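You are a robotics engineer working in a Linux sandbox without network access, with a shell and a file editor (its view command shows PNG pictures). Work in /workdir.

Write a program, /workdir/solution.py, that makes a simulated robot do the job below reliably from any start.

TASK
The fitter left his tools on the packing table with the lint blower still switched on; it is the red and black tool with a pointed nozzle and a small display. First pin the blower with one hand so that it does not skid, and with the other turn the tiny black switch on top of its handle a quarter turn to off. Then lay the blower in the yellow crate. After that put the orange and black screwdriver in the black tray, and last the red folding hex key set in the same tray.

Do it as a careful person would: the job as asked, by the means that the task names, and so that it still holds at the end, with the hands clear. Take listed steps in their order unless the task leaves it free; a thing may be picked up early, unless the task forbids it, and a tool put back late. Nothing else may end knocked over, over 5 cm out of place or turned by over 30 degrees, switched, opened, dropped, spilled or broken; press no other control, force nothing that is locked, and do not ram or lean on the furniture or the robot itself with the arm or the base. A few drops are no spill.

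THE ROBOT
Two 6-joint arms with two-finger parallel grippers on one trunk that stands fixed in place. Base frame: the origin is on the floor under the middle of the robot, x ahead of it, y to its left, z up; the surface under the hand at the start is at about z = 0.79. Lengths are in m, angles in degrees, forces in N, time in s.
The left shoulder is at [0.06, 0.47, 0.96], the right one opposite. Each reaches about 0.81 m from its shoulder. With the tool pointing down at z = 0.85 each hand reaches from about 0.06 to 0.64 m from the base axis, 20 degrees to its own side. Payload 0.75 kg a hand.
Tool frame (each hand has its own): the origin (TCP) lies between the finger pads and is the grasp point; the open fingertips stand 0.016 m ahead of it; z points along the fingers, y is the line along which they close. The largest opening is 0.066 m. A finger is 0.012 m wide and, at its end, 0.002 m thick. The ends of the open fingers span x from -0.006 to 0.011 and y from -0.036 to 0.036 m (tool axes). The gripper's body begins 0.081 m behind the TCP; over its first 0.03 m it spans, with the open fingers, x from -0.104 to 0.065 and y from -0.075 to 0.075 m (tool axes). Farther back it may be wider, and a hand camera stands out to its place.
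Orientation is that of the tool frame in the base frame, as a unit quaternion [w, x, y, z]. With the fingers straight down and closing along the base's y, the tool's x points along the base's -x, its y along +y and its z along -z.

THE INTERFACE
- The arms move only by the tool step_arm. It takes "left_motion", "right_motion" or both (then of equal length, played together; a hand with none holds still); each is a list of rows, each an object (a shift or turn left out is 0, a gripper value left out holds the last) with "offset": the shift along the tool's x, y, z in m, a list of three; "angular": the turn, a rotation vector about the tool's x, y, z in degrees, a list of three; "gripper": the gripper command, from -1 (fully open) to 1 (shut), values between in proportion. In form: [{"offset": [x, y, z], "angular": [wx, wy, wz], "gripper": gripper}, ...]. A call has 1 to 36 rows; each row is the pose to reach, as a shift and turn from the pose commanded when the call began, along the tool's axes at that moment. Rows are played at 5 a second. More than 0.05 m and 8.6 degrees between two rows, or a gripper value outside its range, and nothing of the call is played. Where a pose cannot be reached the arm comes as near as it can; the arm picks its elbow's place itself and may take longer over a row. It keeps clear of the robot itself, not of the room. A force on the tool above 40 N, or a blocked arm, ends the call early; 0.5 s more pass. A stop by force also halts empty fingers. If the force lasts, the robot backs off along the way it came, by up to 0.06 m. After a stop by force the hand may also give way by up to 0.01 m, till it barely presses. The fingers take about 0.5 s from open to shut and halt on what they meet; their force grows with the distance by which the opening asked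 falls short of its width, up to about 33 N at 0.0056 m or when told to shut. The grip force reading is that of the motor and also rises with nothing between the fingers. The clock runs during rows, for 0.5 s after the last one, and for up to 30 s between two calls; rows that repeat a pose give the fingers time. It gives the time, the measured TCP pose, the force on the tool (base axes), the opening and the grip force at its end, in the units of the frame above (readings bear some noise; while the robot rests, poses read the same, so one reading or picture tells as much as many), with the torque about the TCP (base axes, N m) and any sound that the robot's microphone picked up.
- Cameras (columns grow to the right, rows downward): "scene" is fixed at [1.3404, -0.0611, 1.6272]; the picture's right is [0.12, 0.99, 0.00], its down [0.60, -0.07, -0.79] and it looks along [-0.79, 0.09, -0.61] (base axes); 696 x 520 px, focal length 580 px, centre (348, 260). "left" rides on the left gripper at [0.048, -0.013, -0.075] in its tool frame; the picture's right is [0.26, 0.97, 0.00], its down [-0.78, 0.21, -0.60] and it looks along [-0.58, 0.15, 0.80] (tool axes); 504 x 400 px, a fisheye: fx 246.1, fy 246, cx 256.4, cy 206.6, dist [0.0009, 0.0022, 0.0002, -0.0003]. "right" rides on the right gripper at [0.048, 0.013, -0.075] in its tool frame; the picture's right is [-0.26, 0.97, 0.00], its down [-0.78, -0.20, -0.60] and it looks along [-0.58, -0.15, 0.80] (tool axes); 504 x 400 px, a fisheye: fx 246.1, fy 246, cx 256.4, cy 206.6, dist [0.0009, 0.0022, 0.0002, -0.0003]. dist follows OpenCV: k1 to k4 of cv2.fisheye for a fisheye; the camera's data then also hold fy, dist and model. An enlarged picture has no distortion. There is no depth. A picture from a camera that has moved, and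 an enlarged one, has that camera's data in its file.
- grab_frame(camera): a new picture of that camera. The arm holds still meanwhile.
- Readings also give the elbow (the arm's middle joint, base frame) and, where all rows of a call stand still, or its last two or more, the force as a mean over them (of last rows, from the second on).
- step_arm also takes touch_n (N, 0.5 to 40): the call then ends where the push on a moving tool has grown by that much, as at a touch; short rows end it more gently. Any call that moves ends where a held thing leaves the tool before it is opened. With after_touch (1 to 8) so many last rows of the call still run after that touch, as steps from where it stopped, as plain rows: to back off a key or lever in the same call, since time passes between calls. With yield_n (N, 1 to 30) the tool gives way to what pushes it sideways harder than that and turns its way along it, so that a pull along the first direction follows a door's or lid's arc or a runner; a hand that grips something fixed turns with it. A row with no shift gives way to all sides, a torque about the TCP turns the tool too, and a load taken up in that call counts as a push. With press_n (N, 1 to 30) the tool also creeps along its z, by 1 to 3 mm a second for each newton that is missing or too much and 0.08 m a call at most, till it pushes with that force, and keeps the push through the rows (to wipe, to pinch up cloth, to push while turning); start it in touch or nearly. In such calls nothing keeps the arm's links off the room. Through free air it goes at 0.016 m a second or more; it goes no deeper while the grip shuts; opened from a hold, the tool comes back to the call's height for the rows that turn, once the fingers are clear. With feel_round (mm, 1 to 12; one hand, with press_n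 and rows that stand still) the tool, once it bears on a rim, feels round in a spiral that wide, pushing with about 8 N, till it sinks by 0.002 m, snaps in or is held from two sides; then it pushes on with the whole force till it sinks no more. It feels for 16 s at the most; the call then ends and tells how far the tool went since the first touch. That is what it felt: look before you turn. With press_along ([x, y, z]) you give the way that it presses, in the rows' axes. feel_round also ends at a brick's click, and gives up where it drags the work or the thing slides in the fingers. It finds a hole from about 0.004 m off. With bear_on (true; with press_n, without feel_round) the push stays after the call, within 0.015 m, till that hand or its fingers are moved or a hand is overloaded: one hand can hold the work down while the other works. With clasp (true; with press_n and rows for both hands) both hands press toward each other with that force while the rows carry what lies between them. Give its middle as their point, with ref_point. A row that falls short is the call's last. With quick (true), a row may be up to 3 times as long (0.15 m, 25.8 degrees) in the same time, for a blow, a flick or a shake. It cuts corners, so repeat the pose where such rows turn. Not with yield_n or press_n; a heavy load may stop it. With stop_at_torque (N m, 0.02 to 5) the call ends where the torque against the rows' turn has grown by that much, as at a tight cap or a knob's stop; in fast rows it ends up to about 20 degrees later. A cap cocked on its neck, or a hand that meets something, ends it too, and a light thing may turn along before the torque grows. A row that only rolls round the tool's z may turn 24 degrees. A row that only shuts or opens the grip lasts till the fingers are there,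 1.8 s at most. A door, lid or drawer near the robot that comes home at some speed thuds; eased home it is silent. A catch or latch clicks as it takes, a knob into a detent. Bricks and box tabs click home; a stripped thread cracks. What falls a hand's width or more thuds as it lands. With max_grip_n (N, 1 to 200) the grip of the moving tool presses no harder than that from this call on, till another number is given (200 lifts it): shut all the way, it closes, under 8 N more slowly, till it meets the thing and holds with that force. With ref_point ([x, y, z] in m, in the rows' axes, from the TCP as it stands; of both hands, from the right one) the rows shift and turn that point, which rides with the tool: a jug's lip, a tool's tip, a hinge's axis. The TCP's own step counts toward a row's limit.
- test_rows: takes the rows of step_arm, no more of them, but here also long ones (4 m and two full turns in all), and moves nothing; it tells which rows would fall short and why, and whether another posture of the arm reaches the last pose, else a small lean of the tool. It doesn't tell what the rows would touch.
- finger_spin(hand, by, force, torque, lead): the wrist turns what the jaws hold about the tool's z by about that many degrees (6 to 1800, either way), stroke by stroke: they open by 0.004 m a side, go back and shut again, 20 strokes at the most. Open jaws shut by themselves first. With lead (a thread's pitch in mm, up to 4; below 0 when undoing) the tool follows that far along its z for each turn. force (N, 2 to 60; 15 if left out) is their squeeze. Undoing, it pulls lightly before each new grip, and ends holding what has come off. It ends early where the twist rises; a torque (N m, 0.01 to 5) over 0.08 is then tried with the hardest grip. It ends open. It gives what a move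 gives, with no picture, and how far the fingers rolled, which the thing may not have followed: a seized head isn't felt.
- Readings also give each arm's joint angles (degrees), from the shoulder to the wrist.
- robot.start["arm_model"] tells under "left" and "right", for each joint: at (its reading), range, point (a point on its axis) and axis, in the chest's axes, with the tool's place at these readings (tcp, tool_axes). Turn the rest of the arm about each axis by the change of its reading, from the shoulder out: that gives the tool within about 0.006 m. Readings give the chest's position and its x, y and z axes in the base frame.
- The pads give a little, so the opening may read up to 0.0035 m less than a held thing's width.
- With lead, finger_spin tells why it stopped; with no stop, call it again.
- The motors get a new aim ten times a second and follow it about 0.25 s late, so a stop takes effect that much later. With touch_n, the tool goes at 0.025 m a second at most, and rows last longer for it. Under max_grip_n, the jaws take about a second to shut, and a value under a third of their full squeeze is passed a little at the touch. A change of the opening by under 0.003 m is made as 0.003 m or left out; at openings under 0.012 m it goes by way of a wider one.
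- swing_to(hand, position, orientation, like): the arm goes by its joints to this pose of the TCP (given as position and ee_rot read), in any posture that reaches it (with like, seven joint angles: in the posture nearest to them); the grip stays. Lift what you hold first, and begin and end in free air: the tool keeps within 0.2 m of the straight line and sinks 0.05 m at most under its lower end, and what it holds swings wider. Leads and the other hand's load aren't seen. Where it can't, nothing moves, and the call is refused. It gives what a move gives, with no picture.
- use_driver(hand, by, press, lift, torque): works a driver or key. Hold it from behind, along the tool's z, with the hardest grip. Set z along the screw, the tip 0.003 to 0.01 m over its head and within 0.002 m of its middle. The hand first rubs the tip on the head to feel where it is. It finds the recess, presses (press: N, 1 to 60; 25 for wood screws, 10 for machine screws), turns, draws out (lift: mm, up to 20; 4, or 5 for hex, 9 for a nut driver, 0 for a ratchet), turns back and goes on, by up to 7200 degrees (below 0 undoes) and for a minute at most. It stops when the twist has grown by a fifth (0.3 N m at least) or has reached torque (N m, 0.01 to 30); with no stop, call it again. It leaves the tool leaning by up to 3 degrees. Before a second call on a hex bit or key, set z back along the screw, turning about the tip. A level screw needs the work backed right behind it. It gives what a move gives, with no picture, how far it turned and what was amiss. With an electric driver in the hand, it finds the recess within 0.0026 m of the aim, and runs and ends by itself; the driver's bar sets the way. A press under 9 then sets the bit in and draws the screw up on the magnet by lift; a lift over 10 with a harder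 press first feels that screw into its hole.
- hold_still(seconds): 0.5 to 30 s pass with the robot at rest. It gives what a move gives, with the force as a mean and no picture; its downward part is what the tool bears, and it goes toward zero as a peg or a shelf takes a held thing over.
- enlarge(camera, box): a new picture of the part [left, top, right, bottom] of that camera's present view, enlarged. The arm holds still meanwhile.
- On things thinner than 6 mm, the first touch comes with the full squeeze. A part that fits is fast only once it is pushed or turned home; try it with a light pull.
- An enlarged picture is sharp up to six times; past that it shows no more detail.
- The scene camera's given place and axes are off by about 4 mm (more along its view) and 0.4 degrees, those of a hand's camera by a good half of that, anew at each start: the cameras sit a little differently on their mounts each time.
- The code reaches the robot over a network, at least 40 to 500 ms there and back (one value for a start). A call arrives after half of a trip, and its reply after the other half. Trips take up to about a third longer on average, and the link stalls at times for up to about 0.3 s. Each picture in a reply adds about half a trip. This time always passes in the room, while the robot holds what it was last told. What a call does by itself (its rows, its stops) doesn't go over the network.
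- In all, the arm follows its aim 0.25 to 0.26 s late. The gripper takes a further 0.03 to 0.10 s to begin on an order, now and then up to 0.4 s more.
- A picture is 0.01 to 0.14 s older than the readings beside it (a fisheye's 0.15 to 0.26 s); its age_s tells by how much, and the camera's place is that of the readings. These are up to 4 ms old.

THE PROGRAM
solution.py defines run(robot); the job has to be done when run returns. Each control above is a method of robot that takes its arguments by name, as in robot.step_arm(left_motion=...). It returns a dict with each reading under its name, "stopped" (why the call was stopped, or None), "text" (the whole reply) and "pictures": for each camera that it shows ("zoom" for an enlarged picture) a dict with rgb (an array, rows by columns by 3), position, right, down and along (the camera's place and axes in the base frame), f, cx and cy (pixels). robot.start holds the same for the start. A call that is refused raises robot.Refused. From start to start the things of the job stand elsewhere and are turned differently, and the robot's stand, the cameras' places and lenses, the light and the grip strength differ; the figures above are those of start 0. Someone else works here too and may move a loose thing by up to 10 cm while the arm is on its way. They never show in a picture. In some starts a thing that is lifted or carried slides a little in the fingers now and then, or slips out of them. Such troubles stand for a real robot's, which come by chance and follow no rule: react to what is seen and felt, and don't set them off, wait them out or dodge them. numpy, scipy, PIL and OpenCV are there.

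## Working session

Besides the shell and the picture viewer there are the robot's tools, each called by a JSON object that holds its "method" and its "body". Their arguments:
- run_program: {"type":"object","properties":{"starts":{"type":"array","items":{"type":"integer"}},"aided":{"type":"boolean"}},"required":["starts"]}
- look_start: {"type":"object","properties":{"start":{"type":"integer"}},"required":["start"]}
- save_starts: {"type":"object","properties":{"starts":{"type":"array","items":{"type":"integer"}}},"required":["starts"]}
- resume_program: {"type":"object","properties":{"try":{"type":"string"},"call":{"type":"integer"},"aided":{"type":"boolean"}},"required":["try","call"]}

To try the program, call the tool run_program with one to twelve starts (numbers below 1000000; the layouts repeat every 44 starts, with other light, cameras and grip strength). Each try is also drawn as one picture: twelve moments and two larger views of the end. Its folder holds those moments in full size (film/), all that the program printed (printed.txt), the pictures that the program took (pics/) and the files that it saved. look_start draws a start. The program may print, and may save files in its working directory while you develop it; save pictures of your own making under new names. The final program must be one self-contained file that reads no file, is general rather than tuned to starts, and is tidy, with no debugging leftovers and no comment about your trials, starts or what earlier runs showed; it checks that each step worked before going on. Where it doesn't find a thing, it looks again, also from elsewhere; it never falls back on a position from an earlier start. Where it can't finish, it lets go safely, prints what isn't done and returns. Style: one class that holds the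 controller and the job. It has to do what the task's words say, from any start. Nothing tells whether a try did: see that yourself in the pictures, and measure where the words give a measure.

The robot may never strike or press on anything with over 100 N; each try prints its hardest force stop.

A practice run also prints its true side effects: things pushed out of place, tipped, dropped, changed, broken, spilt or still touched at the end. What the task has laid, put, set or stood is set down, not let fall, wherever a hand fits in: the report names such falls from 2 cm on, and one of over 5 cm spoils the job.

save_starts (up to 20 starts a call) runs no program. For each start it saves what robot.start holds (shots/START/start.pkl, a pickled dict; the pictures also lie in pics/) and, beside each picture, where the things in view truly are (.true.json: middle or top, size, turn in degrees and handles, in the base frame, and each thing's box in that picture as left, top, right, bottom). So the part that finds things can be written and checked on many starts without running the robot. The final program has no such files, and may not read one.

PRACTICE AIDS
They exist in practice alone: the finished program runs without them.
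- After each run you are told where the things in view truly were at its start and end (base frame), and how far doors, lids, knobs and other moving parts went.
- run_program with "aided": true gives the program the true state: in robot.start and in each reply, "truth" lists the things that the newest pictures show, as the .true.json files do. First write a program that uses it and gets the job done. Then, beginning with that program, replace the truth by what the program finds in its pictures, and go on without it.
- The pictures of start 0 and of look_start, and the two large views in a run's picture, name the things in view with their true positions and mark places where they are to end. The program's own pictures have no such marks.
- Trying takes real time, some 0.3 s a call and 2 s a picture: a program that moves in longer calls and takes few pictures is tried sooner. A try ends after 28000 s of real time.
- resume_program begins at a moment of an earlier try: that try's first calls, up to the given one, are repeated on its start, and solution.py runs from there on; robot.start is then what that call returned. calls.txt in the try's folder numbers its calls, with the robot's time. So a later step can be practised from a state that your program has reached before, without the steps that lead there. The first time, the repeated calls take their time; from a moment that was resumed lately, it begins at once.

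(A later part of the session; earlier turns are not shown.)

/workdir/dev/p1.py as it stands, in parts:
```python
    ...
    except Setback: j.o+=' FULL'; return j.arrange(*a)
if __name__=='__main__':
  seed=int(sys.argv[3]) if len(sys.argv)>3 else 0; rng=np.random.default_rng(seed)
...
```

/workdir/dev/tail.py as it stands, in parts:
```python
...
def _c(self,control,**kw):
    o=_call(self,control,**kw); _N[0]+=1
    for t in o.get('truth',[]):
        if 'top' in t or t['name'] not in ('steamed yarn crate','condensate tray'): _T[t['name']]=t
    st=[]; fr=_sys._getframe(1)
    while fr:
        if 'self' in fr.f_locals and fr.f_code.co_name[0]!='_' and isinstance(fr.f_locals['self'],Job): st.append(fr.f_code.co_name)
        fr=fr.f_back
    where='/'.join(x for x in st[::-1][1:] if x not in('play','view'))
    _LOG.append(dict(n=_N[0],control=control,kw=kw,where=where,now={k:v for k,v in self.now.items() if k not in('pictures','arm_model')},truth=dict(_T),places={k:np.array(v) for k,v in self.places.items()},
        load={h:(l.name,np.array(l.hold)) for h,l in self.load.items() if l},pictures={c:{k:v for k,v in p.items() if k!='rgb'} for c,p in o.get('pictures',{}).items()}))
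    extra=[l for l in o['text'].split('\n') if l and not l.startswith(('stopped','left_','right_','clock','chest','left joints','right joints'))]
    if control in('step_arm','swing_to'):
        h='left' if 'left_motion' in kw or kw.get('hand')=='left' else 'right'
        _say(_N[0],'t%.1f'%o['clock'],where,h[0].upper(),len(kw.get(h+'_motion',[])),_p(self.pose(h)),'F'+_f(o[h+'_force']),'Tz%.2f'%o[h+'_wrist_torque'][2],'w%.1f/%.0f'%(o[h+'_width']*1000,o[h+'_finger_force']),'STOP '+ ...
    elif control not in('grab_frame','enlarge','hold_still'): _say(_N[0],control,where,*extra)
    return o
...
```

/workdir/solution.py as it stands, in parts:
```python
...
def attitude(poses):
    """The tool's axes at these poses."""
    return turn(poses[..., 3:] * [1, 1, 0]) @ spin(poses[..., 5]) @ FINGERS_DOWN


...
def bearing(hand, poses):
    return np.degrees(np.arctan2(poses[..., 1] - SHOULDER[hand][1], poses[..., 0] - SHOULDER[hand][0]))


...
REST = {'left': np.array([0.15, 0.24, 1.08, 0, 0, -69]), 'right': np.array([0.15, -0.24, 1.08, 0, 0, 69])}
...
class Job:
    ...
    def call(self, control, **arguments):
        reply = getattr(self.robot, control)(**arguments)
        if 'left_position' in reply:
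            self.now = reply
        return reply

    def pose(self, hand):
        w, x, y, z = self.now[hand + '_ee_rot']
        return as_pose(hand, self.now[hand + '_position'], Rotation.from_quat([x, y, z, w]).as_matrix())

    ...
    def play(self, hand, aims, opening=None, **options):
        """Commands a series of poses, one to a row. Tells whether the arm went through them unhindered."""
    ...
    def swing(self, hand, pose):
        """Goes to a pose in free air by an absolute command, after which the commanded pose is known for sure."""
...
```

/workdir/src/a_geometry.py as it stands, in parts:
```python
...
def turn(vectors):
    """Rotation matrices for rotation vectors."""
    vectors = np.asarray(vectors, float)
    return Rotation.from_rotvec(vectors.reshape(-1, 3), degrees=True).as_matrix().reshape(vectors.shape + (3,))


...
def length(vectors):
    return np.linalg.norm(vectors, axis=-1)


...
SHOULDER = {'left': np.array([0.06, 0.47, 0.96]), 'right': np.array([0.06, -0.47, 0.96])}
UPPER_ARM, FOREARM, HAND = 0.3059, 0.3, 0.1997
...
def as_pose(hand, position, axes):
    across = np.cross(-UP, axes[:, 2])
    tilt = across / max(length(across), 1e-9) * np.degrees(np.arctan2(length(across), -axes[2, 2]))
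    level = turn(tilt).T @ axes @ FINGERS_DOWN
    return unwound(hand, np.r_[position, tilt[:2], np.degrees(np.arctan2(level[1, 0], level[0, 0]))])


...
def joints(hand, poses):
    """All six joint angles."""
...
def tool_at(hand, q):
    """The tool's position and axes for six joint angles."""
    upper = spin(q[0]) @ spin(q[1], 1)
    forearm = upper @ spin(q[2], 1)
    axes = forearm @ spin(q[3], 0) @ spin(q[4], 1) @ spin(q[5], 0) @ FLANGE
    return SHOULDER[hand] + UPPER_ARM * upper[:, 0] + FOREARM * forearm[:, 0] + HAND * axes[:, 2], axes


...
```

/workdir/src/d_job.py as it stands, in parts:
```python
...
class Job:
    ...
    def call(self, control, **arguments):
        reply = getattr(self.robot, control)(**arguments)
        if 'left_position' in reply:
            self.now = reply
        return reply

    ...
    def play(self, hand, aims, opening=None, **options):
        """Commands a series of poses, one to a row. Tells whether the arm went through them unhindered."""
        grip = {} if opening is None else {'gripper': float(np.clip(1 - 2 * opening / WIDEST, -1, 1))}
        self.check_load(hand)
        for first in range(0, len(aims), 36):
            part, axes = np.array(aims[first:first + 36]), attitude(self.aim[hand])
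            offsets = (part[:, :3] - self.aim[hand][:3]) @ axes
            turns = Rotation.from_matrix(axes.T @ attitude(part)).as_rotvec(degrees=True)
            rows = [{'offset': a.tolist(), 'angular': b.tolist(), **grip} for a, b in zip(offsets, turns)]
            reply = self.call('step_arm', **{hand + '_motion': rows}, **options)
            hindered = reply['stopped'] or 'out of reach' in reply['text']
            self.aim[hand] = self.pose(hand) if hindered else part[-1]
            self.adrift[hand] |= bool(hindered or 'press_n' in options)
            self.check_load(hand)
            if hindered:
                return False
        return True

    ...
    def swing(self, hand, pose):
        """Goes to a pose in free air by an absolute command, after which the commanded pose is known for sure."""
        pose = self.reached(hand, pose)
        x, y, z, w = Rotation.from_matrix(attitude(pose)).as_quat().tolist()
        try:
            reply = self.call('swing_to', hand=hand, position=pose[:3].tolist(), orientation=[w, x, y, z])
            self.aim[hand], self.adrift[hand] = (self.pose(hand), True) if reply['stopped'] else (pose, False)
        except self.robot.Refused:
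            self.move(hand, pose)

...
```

```bash
cd /workdir && grep -n -B3 -A1 -E "STOP|!!" runs/015_start40/log.txt | cut -c1-250 | head -50; echo; grep -n -B1 -A1 -E "STOP|!!" runs/015_start38/log.txt | cut -c1-250
```

```text
58-56 t89.5 switch_off/turn_switch/settle/move L 7 [303 55 849][-1 0 -49] F[2 -4 6] Tz0.01 w26.0/0  err[-1.5 0.2 -1.1]
59-57 t90.9 switch_off/turn_switch/set_fingers L 2 [303 54 849][-1 0 -49] F[2 -6 7] Tz0.07 w8.4/32 
60-58 t95.1 switch_off/turn_switch L 18 [301 50 849][-1 0 41] F[-3 2 2] Tz-0.06 w8.6/33 
61:59 t97.8 switch_off/turn_switch L 15 [301 51 849][-1 0 46] F[3 -3 3] Tz-0.06 w8.6/33 STOP the torque grew by the amount asked; the comm heard: click
62-60 t99.5 switch_off/turn_switch/set_fingers L 2 [301 51 849][-1 -0 46] F[3 -4 2] Tz-0.02 w26.4/0 
--
115-   recognise #113 screwdriver [289.2 -437.7 13.3 -3.1] tilt[-1.0 -0.6] m0.88 v1.00 err[-3.8 -0.7 3.3]
116-   recognise #115 screwdriver [289.1 -437.8 13.3 -3.2] tilt[-0.9 -0.7] m0.87 v1.00 err[-3.9 -0.8 3.3]
117-116 t206.0 stow/pick/settle/move R 7 [234 -450 817][1 -6 13] F[2 -2 9] Tz-0.11 w55.9/0  right hand out of reach, approached as far as the arm can: row 5 (row 5: the arm would meet the robot's body; short by 0.007 m and 1.0 degrees) err[-1.5 0.2 7
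118:!! the right hand was held up
119-117 t209.5 recover/withdraw/rise/go/move R 14 [233 -451 963][1 -6 13] F[7 -2 -2] Tz0.00 w55.9/0  err[-1.2 -0.4 3.2]
--
131-   recognise #129 screwdriver [289.2 -437.9 13.3 -2.8] tilt[-1.0 -0.6] m0.89 v1.00 err[-3.8 -0.9 3.3]
132-   recognise #131 screwdriver [290.1 -437.6 13.2 -2.1] tilt[-1.5 0.5] m0.92 v1.00 err[-2.9 -0.6 3.2]
133-132 t225.1 stow/pick/settle/move R 8 [237 -450 815][0 -7 13] F[2 0 9] Tz0.01 w55.9/0  right hand out of reach, approached as far as the arm can: row 7 (row 7: the arm would meet the robot's body; short by 0.004 m and 1.0 degrees) err[0.1 -0.2 4.9
134:!! the right hand was held up
135-133 t228.8 recover/withdraw/rise/go/move R 15 [237 -451 959][0 -7 13] F[6 2 -5] Tz0.00 w55.9/0  err[0.4 -1.0 -0.7]
--
147-   recognise #145 screwdriver [289.2 -438.8 13.2 -3.2] tilt[-0.0 -0.6] m0.86 v1.00 err[-3.8 -1.8 3.2]
148-   recognise #147 screwdriver [289.1 -438.7 13.3 -3.1] tilt[-0.1 -0.7] m0.87 v1.00 err[-3.9 -1.7 3.3]
149-148 t244.2 stow/pick/settle/move R 8 [235 -453 817][2 -6 13] F[2 0 8] Tz0.00 w55.9/0  right hand out of reach, approached as far as the arm can: row 6 (row 6: the arm would meet the robot's body; short by 0.005 m and 1.0 degrees) err[-0.9 -1.3 7.
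150:!! the right hand was held up
151-149 t247.7 recover/withdraw/rise/go/move R 14 [234 -453 961][1 -7 13] F[6 2 -2] Tz0.03 w55.9/0  err[-0.5 -0.5 1.0]

35-38 t77.6 switch_off/turn_switch L 18 [428 17 849][-5 -3 -92] F[12 -16 -1] Tz-0.07 w8.8/33 
36:39 t83.2 switch_off/turn_switch L 15 [425 14 851][-6 -3 -79] F[6 -9 -1] Tz-0.12 w9.2/32 STOP the torque grew by the amount asked; the comm heard: click
37-40 t85.2 switch_off/turn_switch/set_fingers L 2 [425 14 851][-6 -3 -79] F[10 -11 2] Tz-0.05 w25.8/0 
--
56-60 t126.4 stow/pick/set_fingers L 2 [475 -23 807][-19 -24 -38] F[-14 15 7] Tz0.21 w55.8/33 
57:61 t129.3 stow/pick/rise/go/move L 8 [470 -16 810][-17 -23 -38] F[8 -10 1] Tz0.04 w55.8/34 STOP the force on the tool passed its limit at 40  stops so far: 1, the hardest at 40 N err[-4.2 6.7 -42.3]
58-62 t133.9 stow/pick/rise/go/new/ease L 18 [460 -1 843][-17 -22 -38] F[-1 1 -3] Tz-0.04 w55.8/33  stops so far: 1, the hardest at 40 N
```

```bash
cd /workdir/dev && cat lib.py | head -30; cat > f1.py <<'E'
from lib import *; import pickle,glob,sys
def quat(now,h):
    w,x,y,z=now[h+'_ee_rot']; return Rotation.from_quat([x,y,z,w]).as_matrix()
def replay(run):
    L=pickle.load(open(f'/workdir/runs/{run}/log.pkl','rb')); aim={}
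    for e in L:
        kw,now=e['kw'],e['now']
        if e['control']=='swing_to':
            w,x,y,z=kw['orientation']; aim[kw['hand']]=(np.array(kw['position']),Rotation.from_quat([x,y,z,w]).as_matrix(),True)
        if e['control']=='step_arm':
            h='left' if 'left_motion' in kw else 'right'; p,A,sure=aim[h]
            rows=[(p+A@r['offset'],A@turn(r['angular'])) for r in kw[h+'_motion']]
            hind=bool(now['stopped']) or 'out of reach' in now['text'] or 'press_n' in kw
            yield e,h,np.array([joints(h,as_pose(h,*r)) for r in [(p,A)]+rows]),joints(h,as_pose(h,np.array(now[h+'_position']),quat(now,h))),sure,hind
            aim[h]=(np.array(now[h+'_position']),quat(now,h),False) if hind else (*rows[-1],sure)
def torques(h,q,F,T):
    p,A=tool_at(h,q); out=[]
    for k in range(6):
        d=np.zeros(6); d[k]=.01; p2,A2=tool_at(h,q+d)
        out.append(((p2-p)@F+Rotation.from_matrix(A2@A.T).as_rotvec()@T)/np.radians(.01))
    return -np.array(out)
if __name__=='__main__':
    np.set_printoptions(precision=1,suppress=True,linewidth=200)
    for e,h,C,q,sure,hind in replay(sys.argv[1]):
        if int(sys.argv[2])<=e['n']<=int(sys.argv[3]):
            n=e['now']; print(e['n'],e['where'][-25:],'q',q[1:5],'tau',torques(h,q,np.array(n[h+'_force']),np.array(n[h+'_wrist_torque']))[:5],'lag',(C[-1]-q)[:5])
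            print('   sh',C[:10,1],'\n   el',C[:10,2]); 
            if n['stopped']: print('  ',n['stopped'][:260])
E
python f1.py 015_start41 86 94
```

```text
import glob,sys
sys.path.insert(0,'/workdir/dev')
exec(''.join(open(f).read() for f in sorted(glob.glob('/workdir/src/*.py'))))
np.set_printoptions(precision=3,suppress=True,linewidth=200)
NAMES={'blower':'lint blower','screwdriver':'cross screwdriver','hex key set':'hex key set','crate':'steamed yarn crate','tray':'condensate tray'}
def tplace(t):
    c=t.get('centre') or t['top']; return np.array([c[0],c[1],t.get('yaw',0),0.,0])
def q2R(q): return Rotation.from_quat([q[1],q[2],q[3],q[0]]).as_matrix()
def draw(v,sh,f,im=None,r=None):
    im=v.rgb[:,:,::-1].copy() if im is None else im
    st=np.r_[f.place,f.tilt]
    for c,pts,l in sh.parts:
        if c!=ANY:
            px=project(v,posed(pts,st,v.pivot)); cv2.polylines(im,[cv2.convexHull((px*16).astype(np.int32))],True,(0,255,0),1,cv2.LINE_AA,4)
    return im
def crop(v,im,place,r=60,size=260):
    px=project(v,posed(np.array([[0,0,.015]]),place))[0]; k=size/2/r
    return cv2.warpAffine(im,np.array([[k,0,size/2-px[0]*k],[0,k,size/2-px[1]*k]]),(size,size))
import pickle
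def runlog(d):
    L=pickle.load(open(f'/workdir/runs/{d}/log.pkl','rb')); files=sorted(glob.glob(f'/workdir/runs/{d}/pics/*.png'))
    files=[f for f in files if not f.split('/')[-1].startswith('000')]; k=0
    for e in L:
        e['places']={k:np.r_[v,0][:5] for k,v in e['places'].items()}
        if 'hex keys' in e['places']: e['places']['hex key set']=e['places'].pop('hex keys'); e['load']={h:(n.replace('keys','key set'),x) for h,(n,x) in e['load'].items()}
        for c,p in e['pictures'].items(): p['file']=files[k]; k+=1
    return {e['n']:e for e in L}
class Fake:
    def __init__(s,e):
        s.start=e['now']; s.e=e
86 stow/pick/settle/move q [-29.7  52.4   5.5  41.8] tau [ 0.1 -1.  -5.6  0.3 -4.2] lag [-0.  -0.4 -0.8  0.9 -0.5]
   sh [-36.5 -36.5 -35.8 -34.3 -32.7 -31.1 -30.3 -30.  -30. ] 
   el [57.1 57.2 56.6 55.4 54.  52.6 51.9 51.6 51.6]
87 stow/pick/set_fingers q [-29.5  52.1   6.   41.8] tau [-0.5 -0.5 -3.6  0.1 -2.8] lag [ 0.  -0.5 -0.5  0.4 -0.5]
   sh [-30. -30. -30.] 
   el [51.6 51.6 51.6]
88 stow/pick/rise/go/move q [-30.2  52.9   6.2  44. ] tau [-0.6 -2.5 -4.2  0.1 -2.2] lag [ 0.  -7.3 -0.7  0.4  0.1]
   sh [-30.  -32.7 -33.2 -34.7 -35.6 -36.4 -37.4 -37.6 -37.6] 
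   el [51.6 51.4 51.2 53.1 51.7 51.2 53.2 52.2 52.2]
   stopped in row 7 (left hand): the force on the tool passed its limit at 40 N (the readings are from after the stop); the commanded pose is now the measured one
89 tow/pick/rise/go/new/ease q [-30.4  51.7   6.2  48.4] tau [0.2 0.2 1.4 0.1 0.8] lag [-0.  -6.4  6.3 -0.1 -2.9]
   sh [-30.2 -32.2 -33.1 -33.9 -34.7 -35.5 -36.3 -37.2 -38.  -38.8] 
   el [52.9 50.9 50.9 50.9 50.9 50.9 50.9 50.9 50.9 50.9]
   stopped in row 8 (left hand): the force on the tool passed its limit at 40 N (the readings are from after the stop); the commanded pose is now the measured one
90 t_aside/carry/travel/move q [-31.8  55.2   6.9  44.4] tau [-1.  -4.6 -8.   0.2 -4.4] lag [-1.3 -6.8  4.3  3.  -0.5]
   sh [-30.4 -33.5 -36.8 -39.3 -41.6 -42.5 -38.9 -38.5 -38.5] 
   el [51.7 51.8 56.9 57.1 56.  58.4 59.2 59.5 59.5]
   stopped in row 4 (left hand): the force on the tool passed its limit at 40 N (the readings are from after the stop); the commanded pose is now the measured one
91 t_aside/carry/travel/move q [-32.   55.7   7.5  44.5] tau [-0.6 -2.6 -3.9  0.2 -2.3] lag [-1.2 -6.5  3.8  2.4 -0.7]
   sh [-31.8 -34.9 -36.4 -38.8 -41.1 -42.4 -38.9 -38.5 -38.5] 
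   el [55.2 55.3 56.3 56.6 55.6 58.4 59.2 59.5 59.5]
   stopped in row 4 (left hand): the force on the tool passed its limit at 40 N (the readings are from after the stop); the commanded pose is now the measured one
92 t_aside/carry/travel/move q [-32.4  56.7   7.6  43.6] tau [-0.5 -1.7 -3.4  0.1 -1.9] lag [-1.3 -6.2  2.8  2.3  0.3]
   sh [-32.  -35.1 -36.7 -39.1 -41.3 -42.4 -38.9 -38.5 -38.5] 
   el [55.7 55.9 56.8 57.1 56.1 58.4 59.2 59.5 59.5]
   stopped in row 4 (left hand): the force on the tool passed its limit at 40 N (the readings are from after the stop); the commanded pose is now the measured one
93 t_aside/carry/travel/move q [-32.8  56.4   6.9  46.6] tau [ 0.  -0.8 -1.5  0.2 -1.1] lag [-1.3 -5.7  3.1  3.  -2.8]
   sh [-32.4 -35.4 -36.5 -38.9 -41.1 -42.4 -38.9 -38.5 -38.5] 
   el [56.7 55.9 55.5 56.7 55.8 58.4 59.2 59.5 59.5]
   stopped in row 5 (left hand): the force on the tool passed its limit at 40 N (the readings are from after the stop); the commanded pose is now the measured one
94 t_aside/carry/travel/move q [-39.3  59.8   9.7  43.4] tau [-0.3  2.2  2.  -0.   0.5] lag [-0.1  0.8 -0.3  0.3  0.4]
   sh [-32.8 -35.9 -37.5 -39.4 -42.4 -42.4 -38.9 -38.5 -38.5] 
   el [56.4 56.6 57.4 55.3 57.3 58.3 59.2 59.5 59.5]
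```

```bash
cd /workdir/dev && cat > f2.py <<'E'
from f1 import *; import os
rows=[]
for d in sorted(glob.glob('/workdir/runs/01[1-9]_start*')):
    run=os.path.basename(d); worst={}; stops=[]; fr=[]
    if not os.path.exists(d+'/log.pkl'): continue
    for e,h,C,q,sure,hind in replay(run):
        n=e['now']; l=e['load'].get(h,('-',))[0][:1]; D=np.diff(C,axis=0); k=(D[:,1]<-.15)&(D[:,2]>.15)
        if n['stopped'] and 'force' in n['stopped']: stops.append('%s%.0f'%(l,C[0,2]))
        elif k.any(): worst[l]=min(worst.get(l,180),C[:-1,2][k].min())
        if not hind and l=='-' and 45<q[2]<75 and 'settle' in e['where']: fr.append(length(np.array(n[h+'_force'][:2]))*np.sin(np.radians(q[2]/2))*.3)
    if stops or worst.get('b',180)<60: print(run[:3],run[9:],'ok:',' '.join('%s%.0f'%x for x in worst.items()),'| stops',*stops,'| fr %.1f'%max(fr,default=0))
E
python f2.py
```

```text
011 11 ok: -38 b42 | stops | fr 2.7
011 12 ok: -39 b38 h38 | stops | fr 2.8
011 13 ok: -37 b41 s88 | stops | fr 3.0
011 20 ok: -37 b37 h37 | stops | fr 3.1
011 39 ok: -35 b43 s53 h21 | stops b38 b40 h22 | fr 3.0
011 4 ok: -38 b47 s56 h93 | stops | fr 0.7
011 5 ok: -38 b41 h38 | stops | fr 3.1
011 7 ok: -39 b50 s66 h38 | stops | fr 3.0
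011 8 ok: -38 b41 h41 | stops | fr 0.7
011 9 ok: -38 | stops b44 | fr 3.2
012 11 ok: -37 b37 h38 | stops | fr 3.5
012 13 ok: -40 b41 s54 h63 | stops | fr 3.6
012 20 ok: -39 b39 h38 | stops | fr 3.6
012 39 ok: -38 b45 s40 h38 | stops | fr 3.7
012 8 ok: -49 b51 s61 h42 | stops | fr 2.8
012 9 ok: -37 b38 s58 h43 | stops | fr 3.3
013 15 ok: -38 b53 h38 | stops | fr 3.8
013 16 ok: -39 b38 s64 h40 | stops | fr 2.8
013 17 ok: -50 b42 h63 | stops | fr 3.0
013 18 ok: -38 b38 s63 h38 | stops | fr 3.6
013 22 ok: -55 b38 s58 h59 | stops b38 b40 b43 b47 | fr 3.4
013 24 ok: -38 b53 s93 h60 | stops b38 b40 b45 | fr 2.8
013 25 ok: -43 b54 h38 | stops | fr 0.8
013 27 ok: -44 b38 h57 | stops | fr 3.4
013 28 ok: -40 b51 h41 | stops | fr 3.1
013 29 ok: -37 b38 s61 h59 | stops b38 b40 b44 | fr 3.2
014 21 ok: -38 b38 h38 | stops | fr 0.8
014 22 ok: -38 b52 h38 | stops | fr 3.5
014 24 ok: -39 b40 s92 h37 | stops b38 b40 | fr 3.4
014 29 ok: -38 b38 h38 | stops | fr 1.7
014 30 ok: -38 b53 s47 h38 | stops | fr 3.8
014 31 ok: -44 b43 s54 h47 | stops | fr 3.3
014 32 ok: -38 b57 s70 h38 | stops | fr 3.0
014 33 ok: -38 b39 s42 h38 | stops b40 | fr 3.1
014 34 ok: -37 b42 h38 | stops | fr 3.3
014 35 ok: -37 b55 h37 | stops b39 b39 b39 | fr 3.5
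014 36 ok: -38 b38 s38 h49 | stops b38 b40 b40 | fr 3.1
014 37 ok: -38 b42 h38 | stops | fr 3.8
015 0 ok: -38 b58 s42 h38 | stops | fr 3.3
015 2 ok: -38 b51 s100 h38 | stops | fr 3.2
015 23 ok: -38 b51 s40 h38 | stops | fr 3.0
015 24 ok: -38 b51 s92 h38 | stops | fr 3.2
015 35 ok: -38 b51 h38 | stops | fr 3.5
015 36 ok: -38 b51 s39 h47 | stops | fr 2.7
015 38 ok: -38 b55 s99 h37 | stops b51 | fr 3.3
015 4 ok: -38 b51 s57 h86 | stops | fr 3.1
015 40 ok: -39 b51 s75 h39 | stops | fr 3.1
015 41 ok: -42 b51 s98 h55 | stops b52 b53 b52 b55 b56 b57 | fr 3.4
015 43 ok: -57 b52 h45 | stops | fr 2.8
015 6 ok: -59 b53 s78 h56 | stops | fr 1.4
```

```bash
cd /workdir/dev && cat > f3.py <<'E'
from f1 import *; import os
def tw(h,q,F):
    out=[]
    w=lambda q:(lambda p,A:p-HAND*A[:,2])(*tool_at(h,q))
    for k in range(3):
        d=np.zeros(6); d[k]=.01; out.append(-(w(q+d)-w(q))@F/np.radians(.01))
    return np.array(out)
R=[]
for d in sorted(glob.glob('/workdir/runs/01[4-9]_start*')):
    run=os.path.basename(d)
    for e,h,C,q,sure,hind in replay(run):
        n=e['now']; l=e['load'].get(h,('-',))[0][:1]
        if sure and not hind and n[h+'_position'][2]>.84 and 'turn_sw' not in e['where']:
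            R.append((run,l,'rise' in e['where'],length(np.array(n[h+'_position'][:2])-SHOULDER[h][:2]),q[2],*(C[-1]-q)[1:3],*tw(h,q,np.array(n[h+'_force']))[1:],length(np.array(n[h+'_force'])),n[h+'_force'][2]))
for l in '-bsh':
    A=np.array([r[3:] for r in R if r[1]==l])
    for k,nm in((0,'sh'),(1,'el')):
        X=np.c_[A[:,2+k],A[:,0],np.ones(len(A))]; c=np.linalg.lstsq(X,A[:,4+k],rcond=None)[0]; print(l,len(A),nm,c.round(2),(X@c-A[:,4+k]).std().round(2),A[:,4+k].std().round(2))
print('blower rises: r elbow lag_s lag_e tau_s tau_e |F| Fz')
for r in R:
    if r[1]=='b' and r[2] and r[3]>.5: print(r[0],np.round(r[3:],2))
E
python f3.py
```

```text
- 873 sh [ 2.49  6.74 -0.78] 0.71 2.69
- 873 el [ 2.52  1.87 -0.43] 1.22 1.78
b 97 sh [ 2.68  6.66 -0.9 ] 0.61 3.64
b 97 el [ 3.74 -1.24  1.02] 1.05 2.18
s 72 sh [ 2.34  5.41 -0.6 ] 0.66 2.68
s 72 el [ 1.56  7.54 -3.79] 1.17 1.62
h 95 sh [2.57 4.61 0.11] 0.69 3.28
h 95 el [ 2.01 -3.56  2.09] 1.57 2.05
blower rises: r elbow lag_s lag_e tau_s tau_e |F| Fz
014_start21 [  0.58  38.66  -3.97  -0.72  -8.08  -3.94  14.15 -13.9 ]
014_start22 [  0.57  54.92  -3.53  -1.56  -7.94  -4.29  15.02 -15.  ]
014_start22 [  0.52  56.74  -3.72  -0.9   -7.64  -4.46  15.1  -14.9 ]
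014_start30 [  0.53  60.2   -3.9   -0.51  -7.58  -4.05  14.61 -14.6 ]
014_start31 [  0.56  47.35  -3.85  -0.69  -7.72  -3.34  14.45 -13.2 ]
014_start32 [  0.5   60.18  -3.69  -0.74  -8.04  -3.95  15.34 -15.1 ]
014_start33 [  0.6   40.01  -4.15  -0.21  -7.62  -1.27  27.53 -10.  ]
014_start33 [  0.56  56.87  -3.44  -1.27  -8.07  -4.03  15.2  -15.  ]
014_start34 [  0.55  44.13  -3.94  -0.98  -7.59  -4.15  13.96 -13.9 ]
014_start36 [  0.61  38.8   -4.29  -0.49  -7.84  -3.88  13.72 -13.6 ]
014_start37 [  0.58  45.72  -4.03  -1.09  -8.36  -4.52  15.33 -15.3 ]
015_start0 [  0.51  61.67  -3.3   -1.29  -7.09  -3.93  13.92 -13.9 ]
015_start2 [  0.61  52.58  -3.83  -0.59  -6.76  -1.6   18.   -10.7 ]
015_start23 [  0.57  52.81  -3.84  -0.71  -6.9   -2.93  13.2  -12.  ]
015_start23 [  0.51  61.66  -3.82  -0.39  -6.81  -4.12  13.98 -13.7 ]
015_start24 [  0.62  52.99  -3.88  -0.99  -7.45  -1.85  19.31 -12.4 ]
015_start35 [  0.6   52.44  -3.97  -0.85  -7.96  -3.29  15.41 -13.9 ]
015_start36 [  0.61  53.2   -3.61  -1.19  -7.49  -3.1   14.53 -13.2 ]
015_start4 [  0.59  52.52  -3.7   -1.11  -7.44  -3.41  13.82 -13.3 ]
015_start40 [  0.54  59.02  -3.81  -0.75  -6.87  -3.81  13.33 -13.3 ]
015_start41 [  0.52  57.76  -3.62  -1.02  -7.88  -4.38  15.22 -15.2 ]
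015_start41 [  0.59  57.    -3.84  -0.59  -7.24  -1.51  19.73 -11.4 ]
015_start6 [  0.54  57.32  -3.55  -1.18  -6.9   -3.66  13.1  -13.1 ]
```

```bash
cd /workdir && cp solution.py dev/solution_015.py && sed -n 84,92p runs/015_start41/calls.txt | cut -c1-150; cat src/*.py > solution.py; cat >> solution.py <<'E'

def run(robot):
    j=Job(robot); h='left'; np.set_printoptions(precision=1,suppress=True,linewidth=200)
    q0=joints(h,j.pose(h)); c=q0+[0,-.5,-.5,.4,-.5,0]; j.aim[h]=as_pose(h,*tool_at(h,c))
    def step(d,n=2):
        nonlocal c
        S=np.linspace(c,c+d,n+1)[1:]; c=c+d
        ok=j.play(h,[as_pose(h,*tool_at(h,q)) for q in S]); q=joints(h,j.pose(h))
        print(q[1:5],'lag',(c-q)[[1,2,4]],'z%.0f'%(1000*j.pose(h)[2]),np.array(j.now[h+'_force']),(j.now['stopped'] or '')[:20])
        if not ok: c=q
    for k in range(8): step(np.array([0,-1.5,0,0,0,0]),1)
    step(np.array([0,-5,0,0,10,0]),8)
    step(np.array([0,-2,4,0,-2,0]),8)
    step(np.array([0,-2,4,0,-2,0]),8)
    step(np.array([0,-2,4,0,-2,0]),8)
    step(np.array([0,-2,4,0,-2,0]),8)
    step(np.array([0,-2,4,0,-2,0]),8)
E
```

```text
84 126.1 s grab_frame
85 127.8 s step_arm
86 129.9 s step_arm
87 131.1 s step_arm
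88 133.1 s step_arm
89 135.2 s step_arm
90 136.5 s step_arm
91 137.9 s step_arm
92 139.2 s step_arm
```

{"method": "resume_program", "body": {"try": "015_start41", "call": 87, "aided": true}}

```text
start 41: the program ran to its end; ended at 151 s after 14 calls; force stops 2, the hardest at 40 N; side effects: blower is still touched; picture: runs/016_start41/film.png
truly, at the start (base frame, m): lint blower middle [0.484, -0.152, 0.807], turned -27.0 degrees; lint blower switch middle [0.41, -0.115, 0.835], turned to 90.0 degrees (shut 0.0, open 90.0); steamed yarn crate top [0.435, 0.303, 0.794], turned -125.0 degrees; cross screwdriver middle [0.352, -0.356, 0.805], turned 105.0 degrees; condensate tray top [0.408, -0.649, 0.794], turned -159.0 degrees; hex key set middle [0.573, -0.353, 0.804], turned -74.0 degrees; steamed yarn crate middle [0.435, 0.303, 0.84], turned -125.0 degrees; condensate tray middle [0.408, -0.649, 0.82], turned -159.0 degrees
truly, at the end (base frame, m): lint blower middle [0.374, -0.011, 0.83], turned -47.0 degrees; steamed yarn crate top [0.435, 0.303, 0.794], turned -125.0 degrees; cross screwdriver middle [0.352, -0.356, 0.805], turned 105.0 degrees; condensate tray top [0.408, -0.649, 0.794], turned -159.0 degrees; hex key set middle [0.573, -0.353, 0.804], turned -74.0 degrees; steamed yarn crate middle [0.435, 0.303, 0.84], turned -125.0 degrees; wax ring middle [0.65, -0.182, 0.798], turned -90.0 degrees
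truly, parts that move: lint blower switch turns from 0 (shut) to 90 (open) degrees: 90 at the start, -0 to 90 on the way, 0 at the end
[-29.5  52.2   6.3  41.6] lag [-2.  -0.5 -0.3] z816 [ 5.2 -9.  -3. ] 
[-29.6  52.2   6.3  41.6] lag [-3.5 -0.6 -0.3] z816 [  6.8 -13.1 -11.6] 
[-29.7  52.3   6.2  41.6] lag [-4.9 -0.6 -0.3] z817 [ 10.3 -16.9 -17.9] 
[-29.6  52.3   6.2  41.7] lag [-6.4 -0.7 -0.4] z816 [-3.   6.6 -1.3] stopped in row 1 (le
[-29.6  52.3   6.3  41.7] lag [-1.5  0.  -0. ] z816 [ 12.2 -19.8  -6.7] 
[-29.7  52.4   6.3  41.7] lag [-2.9 -0.1  0. ] z816 [ 17.5 -29.2 -12.6] 
[-29.7  52.4   6.2  41.9] lag [-4.5 -0.1 -0.2] z816 [-3.5  8.7 -1.7] stopped in row 1 (le
[-29.7  52.5   6.   41.8] lag [-1.4 -0.1  0.1] z816 [-1.3  1.2 -7.3] 
[-33.7  52.6   6.   51.5] lag [-2.5 -0.2  0.5] z845 [ 11.  -18.6 -12.1] 
[-35.6  56.3   6.3  49.9] lag [-2.6  0.   0. ] z844 [ 15.8 -26.   -9.3] 
[-37.8  60.6   6.5  47.8] lag [-2.4 -0.2  0.1] z844 [ 14.8 -24.2  -9.7] 
[-39.8  64.6   6.4  45.7] lag [-2.4 -0.2  0.2] z843 [ 14.5 -23.6  -9.7] 
[-41.9  68.4   6.8  43.9] lag [-2.3 -0.   0. ] z843 [ 14.7 -22.   -9. ] 
[-43.8  72.2   5.7  42.2] lag [-2.4  0.1 -0.2] z841 [ 12.8 -21.8 -10.2]
```

```bash
cd /workdir && ls runs/016_start41/film/ | head -20; ls runs/015_start41/pics | sed -n 1,200p | tr '\n' ' ' | cut -c1-900
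```

```text
00_0s.png
01_11s.png
02_23s.png
03_40s.png
04_52s.png
05_63s.png
06_77s.png
07_90s.png
08_101s.png
09_122s.png
10_137s.png
11_151s.png
000_left.json 000_left.png 000_right.json 000_right.png 000_scene.json 000_scene.png 003_scene.json 003_scene.png 004_zoom.json 004_zoom.png 005_zoom.json 005_zoom.png 006_zoom.json 006_zoom.png 009_left.json 009_left.png 010_left.json 010_left.png 014_right.json 014_right.png 015_right.json 015_right.png 017_right.json 017_right.png 020_right.json 020_right.png 022_right.json 022_right.png 031_right.json 031_right.png 034_right.json 034_right.png 043_right.json 043_right.png 046_right.json 046_right.png 048_right.json 048_right.png 050_right.json 050_right.png 057_right.json 057_right.png 059_left.json 059_left.png 062_left.json 062_left.png 064_left.json 064_left.png 065_left.json 065_left.png 066_zoom.json 066_zoom.png 067_right.json 067_right.png 077_left.json 077_left.png 078_left.json 078_left.png 079_zoom.json 079_zoom.png 090_left.json 090_left.png 093_left.json 093_left.png 095_
```

View /workdir/runs/016_start41/film.png

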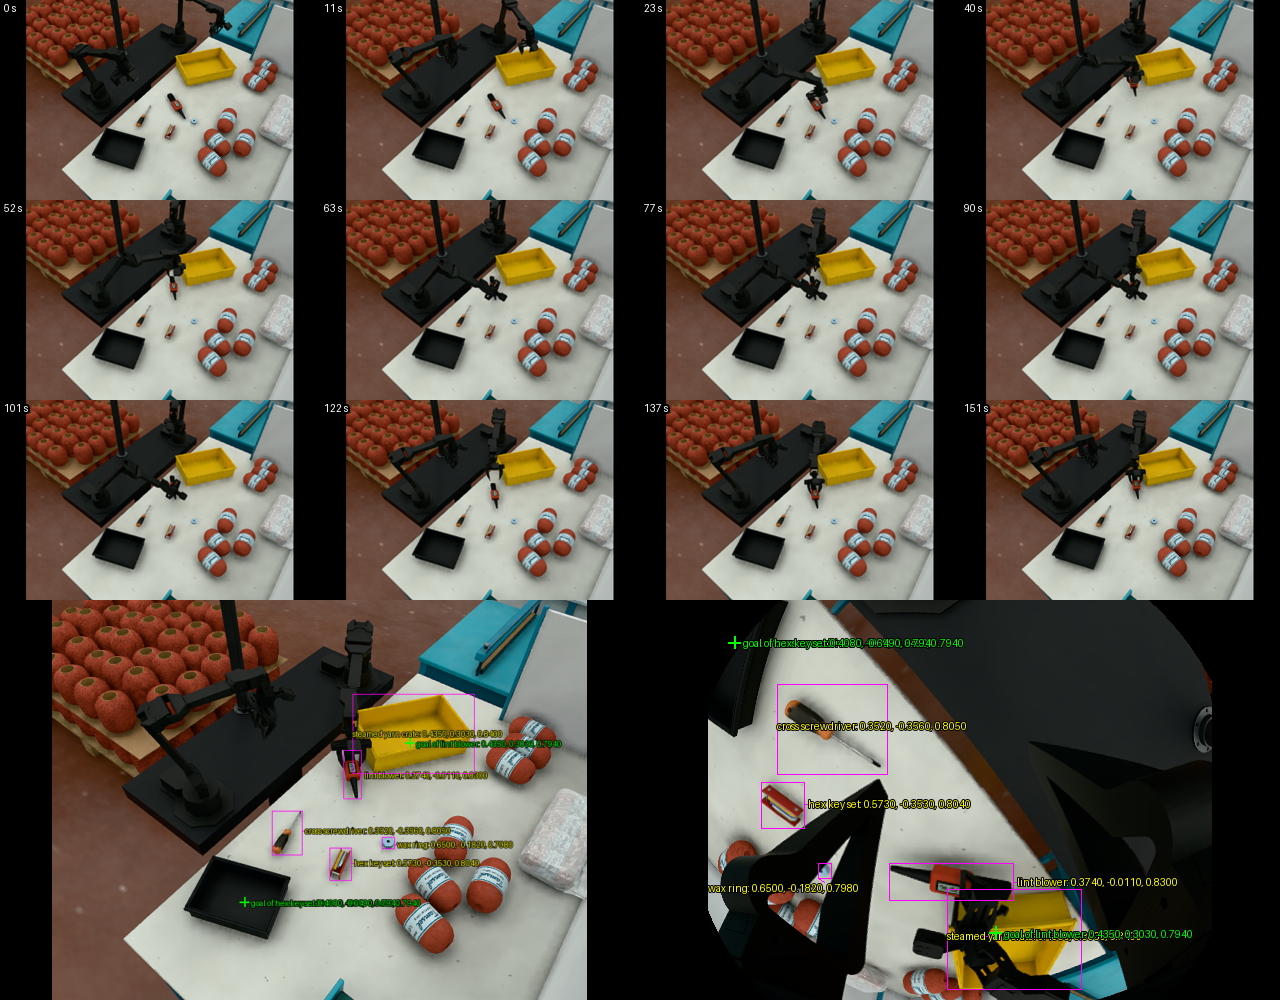

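```bash
cd /workdir && cat src/*.py > solution.py; cat >> solution.py <<'E'

def run(robot):
    j=Job(robot); h='left'; np.set_printoptions(precision=1,suppress=True,linewidth=200)
    q0=joints(h,j.pose(h)); c=q0+[0,-.5,-.5,.4,-.5,0]; j.aim[h]=as_pose(h,*tool_at(h,c))
    def step(d,n=2,o=None):
        nonlocal c
        S=np.linspace(c,c+d,n+1)[1:]; c=c+d
        ok=j.play(h,[as_pose(h,*tool_at(h,q)) for q in S],o); q=joints(h,j.pose(h))
        print(q[1:5],'lag',(c-q)[[1,2,4]],'z%.0f'%(1000*j.pose(h)[2]),np.array(j.now[h+'_force']),(j.now['stopped'] or '')[:20])
        if not ok: c=q
    for k in range(3): step(np.array([0,-1.4,0,0,0,0]),1)
    step(np.zeros(6),2,0.066)
    step(np.zeros(6),2,0.066)
    step(np.array([0,-1.4,0,0,0,0]),1)
E
```

```text
(no output)
```

{"method": "resume_program", "body": {"try": "015_start41", "call": 87, "aided": true}}

```text
start 41: the program ran to its end; ended at 136 s after 6 calls; force stops 0; side effects: none; picture: runs/017_start41/film.png
truly, at the start (base frame, m): lint blower middle [0.484, -0.152, 0.807], turned -27.0 degrees; lint blower switch middle [0.41, -0.115, 0.835], turned to 90.0 degrees (shut 0.0, open 90.0); steamed yarn crate top [0.435, 0.303, 0.794], turned -125.0 degrees; cross screwdriver middle [0.352, -0.356, 0.805], turned 105.0 degrees; condensate tray top [0.408, -0.649, 0.794], turned -159.0 degrees; hex key set middle [0.573, -0.353, 0.804], turned -74.0 degrees; steamed yarn crate middle [0.435, 0.303, 0.84], turned -125.0 degrees; condensate tray middle [0.408, -0.649, 0.82], turned -159.0 degrees
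truly, at the end (base frame, m): lint blower middle [0.416, -0.08, 0.807], turned -46.0 degrees; lint blower switch middle [0.359, -0.02, 0.835], turned to 0.0 degrees (shut 0.0, open 90.0); steamed yarn crate top [0.435, 0.303, 0.794], turned -125.0 degrees; cross screwdriver middle [0.352, -0.356, 0.805], turned 105.0 degrees; condensate tray top [0.408, -0.649, 0.794], turned -159.0 degrees; hex key set middle [0.573, -0.353, 0.804], turned -74.0 degrees; wax ring middle [0.65, -0.182, 0.798], turned -90.0 degrees; steamed yarn crate middle [0.435, 0.303, 0.84], turned -125.0 degrees; rust yarn ball middle [0.829, -0.065, 0.839]
truly, parts that move: lint blower switch turns from 0 (shut) to 90 (open) degrees: 90 at the start, 0 to 90 on the way, 0 at the end
[-29.5  52.2   6.3  41.6] lag [-1.9 -0.5 -0.3] z816 [  8.1 -13.6  -1.4] 
[-29.5  52.2   6.2  41.6] lag [-3.3 -0.5 -0.3] z816 [  7.2 -13.8 -10.1] 
[-29.6  52.3   6.4  41.4] lag [-4.6 -0.6 -0.2] z816 [ 14.3 -23.  -15.7] 
[-31.4  52.4   6.7  41.4] lag [-2.9 -0.7 -0.1] z836 [ 10.5 -15.6  -5.9] 
[-31.4  52.4   6.7  41.4] lag [-2.9 -0.7 -0.1] z836 [ 10.4 -15.8  -5.8] 
[-32.6  52.1   6.8  41.6] lag [-3.1 -0.4 -0.3] z851 [ 10.8 -16.2  -4.2]
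```

```bash
cd /workdir && python - <<'E'
s=open('solution.py').read()
i=s.index("    for k in range(3): step(np.array([0,-1.4")
s=s[:i]+"""    step(np.array([0,-2.5,-1,0,0,0]),1)
    for k in range(9): step(np.array([0,-.7,-.25,0,0,0]),1)
"""
open('solution.py','w').write(s)
E
```

```text
(no output)
```

{"method": "resume_program", "body": {"try": "015_start41", "call": 87, "aided": true}}

```text
start 41: the program ran to its end; ended at 139 s after 10 calls; force stops 1, the hardest at 40 N; side effects: blower is still touched; picture: runs/018_start41/film.png
truly, at the start (base frame, m): lint blower middle [0.484, -0.152, 0.807], turned -27.0 degrees; lint blower switch middle [0.41, -0.115, 0.835], turned to 90.0 degrees (shut 0.0, open 90.0); steamed yarn crate top [0.435, 0.303, 0.794], turned -125.0 degrees; cross screwdriver middle [0.352, -0.356, 0.805], turned 105.0 degrees; condensate tray top [0.408, -0.649, 0.794], turned -159.0 degrees; hex key set middle [0.573, -0.353, 0.804], turned -74.0 degrees; steamed yarn crate middle [0.435, 0.303, 0.84], turned -125.0 degrees; condensate tray middle [0.408, -0.649, 0.82], turned -159.0 degrees
truly, at the end (base frame, m): lint blower middle [0.422, -0.089, 0.825], turned -46.0 degrees; lint blower switch middle [0.364, -0.029, 0.85], turned to 0.0 degrees (shut 0.0, open 90.0); steamed yarn crate top [0.435, 0.303, 0.794], turned -125.0 degrees; cross screwdriver middle [0.352, -0.356, 0.805], turned 105.0 degrees; condensate tray top [0.408, -0.649, 0.794], turned -159.0 degrees; hex key set middle [0.573, -0.353, 0.804], turned -74.0 degrees; wax ring middle [0.65, -0.182, 0.798], turned -90.0 degrees; steamed yarn crate middle [0.435, 0.303, 0.84], turned -125.0 degrees; rust yarn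 ball middle [0.829, -0.065, 0.839]
truly, parts that move: lint blower switch turns from 0 (shut) to 90 (open) degrees: 90 at the start, 0 to 90 on the way, 0 at the end
[-29.6  52.1   6.4  41.4] lag [-3.  -1.5 -0.1] z817 [ 0.7 -2.6 -8.8] 
[-29.6  51.4   6.5  41.6] lag [-3.7 -1.  -0.4] z822 [ -1.5   1.8 -12.4] 
[-29.7  51.2   6.6  41.6] lag [-4.2 -1.1 -0.3] z824 [  9.1 -13.6 -12.5] 
[-29.8  51.3   6.4  41.5] lag [-4.9 -1.4 -0.2] z825 [  5.3  -9.4 -17. ] 
[-29.8  50.2   6.3  41.9] lag [-5.5 -0.5 -0.6] z832 [  5.8  -9.7 -19.2] 
[-29.7  50.    6.3  42.4] lag [-6.3 -0.5 -1.2] z831 [-7.  13.9 -1.6] stopped in row 1 (le
[-29.7  50.    6.3  42.3] lag [-0.7 -0.3  0.1] z831 [-4.5  9.  -5.3] 
[-29.7  50.    6.3  42.4] lag [-1.4 -0.5  0.1] z831 [-6.1  9.3 -8.5] 
[-29.9  50.3   6.4  41.8] lag [-1.9 -1.1  0.7] z832 [  0.2   0.8 -11.3] 
[-29.7  49.7   6.3  42. ] lag [-2.8 -0.8  0.4] z833 [  1.6  -0.8 -14.8]
```

```bash
cd /workdir && python - <<'E'
s=open('solution.py').read()
i=s.index("    step(np.array([0,-2.5,-1,0,0,0]),1)")
s=s[:i]+"""    step(np.array([0,-7,0,0,8,0]),8)
    step(np.array([0,-2,-1,0,0,0]),4)
    for k in range(4): step(np.array([0,-.7,0,0,0,0]),1)
    j.call('hold_still',seconds=10); print('rested')
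    for k in range(4): step(np.array([0,-.7,0,0,0,0]),1)
    print('down'); step(np.array([0,9,0,0,0,0]),6); print('up')
    step(np.array([0,-3,-.5,0,0,0]),1)
    for k in range(5): step(np.array([0,-.7,0,0,0,0]),1)
"""
open('solution.py','w').write(s)
E
```

```text
(no output)
```

{"method": "resume_program", "body": {"try": "015_start41", "call": 87, "aided": true}}

```text
start 41: the program ran to its end; ended at 158 s after 18 calls; force stops 0; side effects: blower is still touched; picture: runs/019_start41/film.png
truly, at the start (base frame, m): lint blower middle [0.484, -0.152, 0.807], turned -27.0 degrees; lint blower switch middle [0.41, -0.115, 0.835], turned to 90.0 degrees (shut 0.0, open 90.0); steamed yarn crate top [0.435, 0.303, 0.794], turned -125.0 degrees; cross screwdriver middle [0.352, -0.356, 0.805], turned 105.0 degrees; condensate tray top [0.408, -0.649, 0.794], turned -159.0 degrees; hex key set middle [0.573, -0.353, 0.804], turned -74.0 degrees; steamed yarn crate middle [0.435, 0.303, 0.84], turned -125.0 degrees; condensate tray middle [0.408, -0.649, 0.82], turned -159.0 degrees
truly, at the end (base frame, m): lint blower middle [0.417, -0.075, 0.901], turned -46.0 degrees; lint blower switch middle [0.358, -0.015, 0.922], turned to 0.0 degrees (shut 0.0, open 90.0); steamed yarn crate top [0.435, 0.303, 0.794], turned -125.0 degrees; cross screwdriver middle [0.352, -0.356, 0.805], turned 105.0 degrees; condensate tray top [0.408, -0.649, 0.794], turned -159.0 degrees; hex key set middle [0.573, -0.353, 0.804], turned -74.0 degrees; wax ring middle [0.65, -0.182, 0.798], turned -90.0 degrees; steamed yarn crate middle [0.435, 0.303, 0.84], turned -125.0 degrees; rust yarn ball middle [0.829, -0.065, 0.839]
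truly, parts that move: lint blower switch turns from 0 (shut) to 90 (open) degrees: 90 at the start, 0 to 90 on the way, 0 at the end
[-33.3  52.5   6.3  48.7] lag [-3.8 -0.8  0.5] z845 [ 14.1 -23.5 -11.2] 
[-35.   51.8   6.3  49.5] lag [-4.  -1.1 -0.2] z867 [  0.6  -2.9 -13.9] 
[-35.6  51.6   6.5  49.6] lag [-4.1 -0.9 -0.3] z875 [  4.3  -4.4 -12.7] 
[-36.5  51.8   6.6  49.4] lag [-4.  -1.1 -0.1] z883 [  3.5  -5.  -13. ] 
[-37.2  51.7   6.4  49.5] lag [-4.  -1.  -0.2] z891 [  6.1 -11.3 -10.2] 
[-37.7  51.4   6.4  49.7] lag [-4.2 -0.8 -0.4] z898 [  5.1  -7.9 -11.8] 
rested
[-38.3  51.2   6.4  49.9] lag [-4.3 -0.5 -0.6] z906 [  4.3  -8.7 -12.4] 
[-39.   51.3   6.1  49.8] lag [-4.2 -0.6 -0.5] z914 [  5.2  -8.9 -12.3] 
[-40.2  51.3   6.5  49.4] lag [-3.8 -0.6 -0.1] z926 [ 17.3 -27.7  -3.6] 
[-40.6  51.4   6.4  49.6] lag [-4.  -0.7 -0.3] z930 [  5.9  -7.8 -12.6] 
down
[-34.9  51.4   6.3  49.3] lag [-0.8 -0.7 -0. ] z868 [-5.5  8.6 -0.9] 
up
[-34.9  50.9   6.5  49.5] lag [-3.8 -0.7 -0.2] z871 [ -2.2   3.6 -12.9] 
[-35.2  50.6   6.4  49.6] lag [-4.1 -0.5 -0.3] z876 [ 11.3 -17.3  -9.8] 
[-35.9  50.7   6.5  49.6] lag [-4.1 -0.5 -0.3] z884 [  8.4 -15.4 -11.1] 
[-36.6  50.6   6.6  49.5] lag [-4.1 -0.5 -0.2] z892 [  9.  -13.  -10.5] 
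[-37.5  50.7   6.4  49.6] lag [-3.9 -0.5 -0.3] z902 [ 12.5 -21.9  -7.5] 
[-38.1  50.7   6.4  49.6] lag [-4.  -0.5 -0.3] z908 [ 12.6 -20.8  -7.1]
```

```bash
cd /workdir && cat src/*.py > solution.py; cat >> solution.py <<'E'

def run(robot):
    import pickle
    j=Job(robot); h='right'; out=[]
    j.swing('left',REST['left']); j.swing(h,np.array([0.33,-0.4,0.98,0,0,0.]))
    A=attitude(j.aim[h]); p=j.aim[h][:3]; rng=np.random.default_rng(0)
    for k in range(420):
        pose=np.array([rng.uniform(.15,.27),rng.choice([rng.uniform(-.62,-.3),rng.uniform(-.3,0)],p=[.7,.3]),rng.choice([.808,.812,.85]),*rng.uniform(-18,18,2),0.])
        pose[5]=bearing(h,pose)+rng.uniform(-150,150)
        row={'offset':((pose[:3]-p)@A).tolist(),'angular':Rotation.from_matrix(A.T@attitude(pose)).as_rotvec(degrees=True).tolist()}
        try: t=robot.test_rows(right_motion=[row])['text']
        except robot.Refused as e: t='REF '+str(e)
        out.append((pose,t))
    pickle.dump(out,open('probe.pkl','wb')); print(out[0][1][:300])
E
```

```text
(no output)
```

{"method": "run_program", "body": {"starts": [40], "aided": true}}

```text
start 40: the program ran to its end; ended at 56 s after 422 calls; force stops 0; side effects: none; picture: runs/020_start40/film.png
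truly, at the start (base frame, m): lint blower middle [0.441, -0.163, 0.807], turned -91.0 degrees; lint blower switch middle [0.442, -0.081, 0.835], turned to 90.0 degrees (shut 0.0, open 90.0); steamed yarn crate top [0.412, 0.269, 0.794], turned -42.0 degrees; cross screwdriver middle [0.293, -0.437, 0.805], turned 10.0 degrees; condensate tray top [0.535, -0.662, 0.794], turned 147.0 degrees; hex key set middle [0.553, -0.356, 0.804], turned -50.0 degrees; steamed yarn crate middle [0.412, 0.269, 0.84], turned -42.0 degrees; condensate tray middle [0.535, -0.662, 0.82], turned 147.0 degrees; wax ring middle [0.65, -0.196, 0.798], turned -90.0 degrees
truly, at the end (base frame, m): lint blower middle [0.441, -0.163, 0.807], turned -91.0 degrees; lint blower switch middle [0.442, -0.081, 0.835], turned to 90.0 degrees (shut 0.0, open 90.0); steamed yarn crate top [0.412, 0.269, 0.794], turned -42.0 degrees; cross screwdriver middle [0.293, -0.437, 0.805], turned 10.0 degrees; condensate tray top [0.535, -0.662, 0.794], turned 147.0 degrees; hex key set middle [0.553, -0.356, 0.804], turned -50.0 degrees; steamed yarn crate middle [0.412, 0.269, 0.84], turned -42.0 degrees; condensate tray middle [0.535, -0.662, 0.82], turned 147.0 degrees; wax ring middle [0.65, -0.196, 0.798], turned -90.0 degrees
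truly, parts that move: lint blower switch turns from 0 (shut) to 90 (open) degrees: 90 at the start, 90 to 90 on the way, 90 at the end
every row is in reach
```

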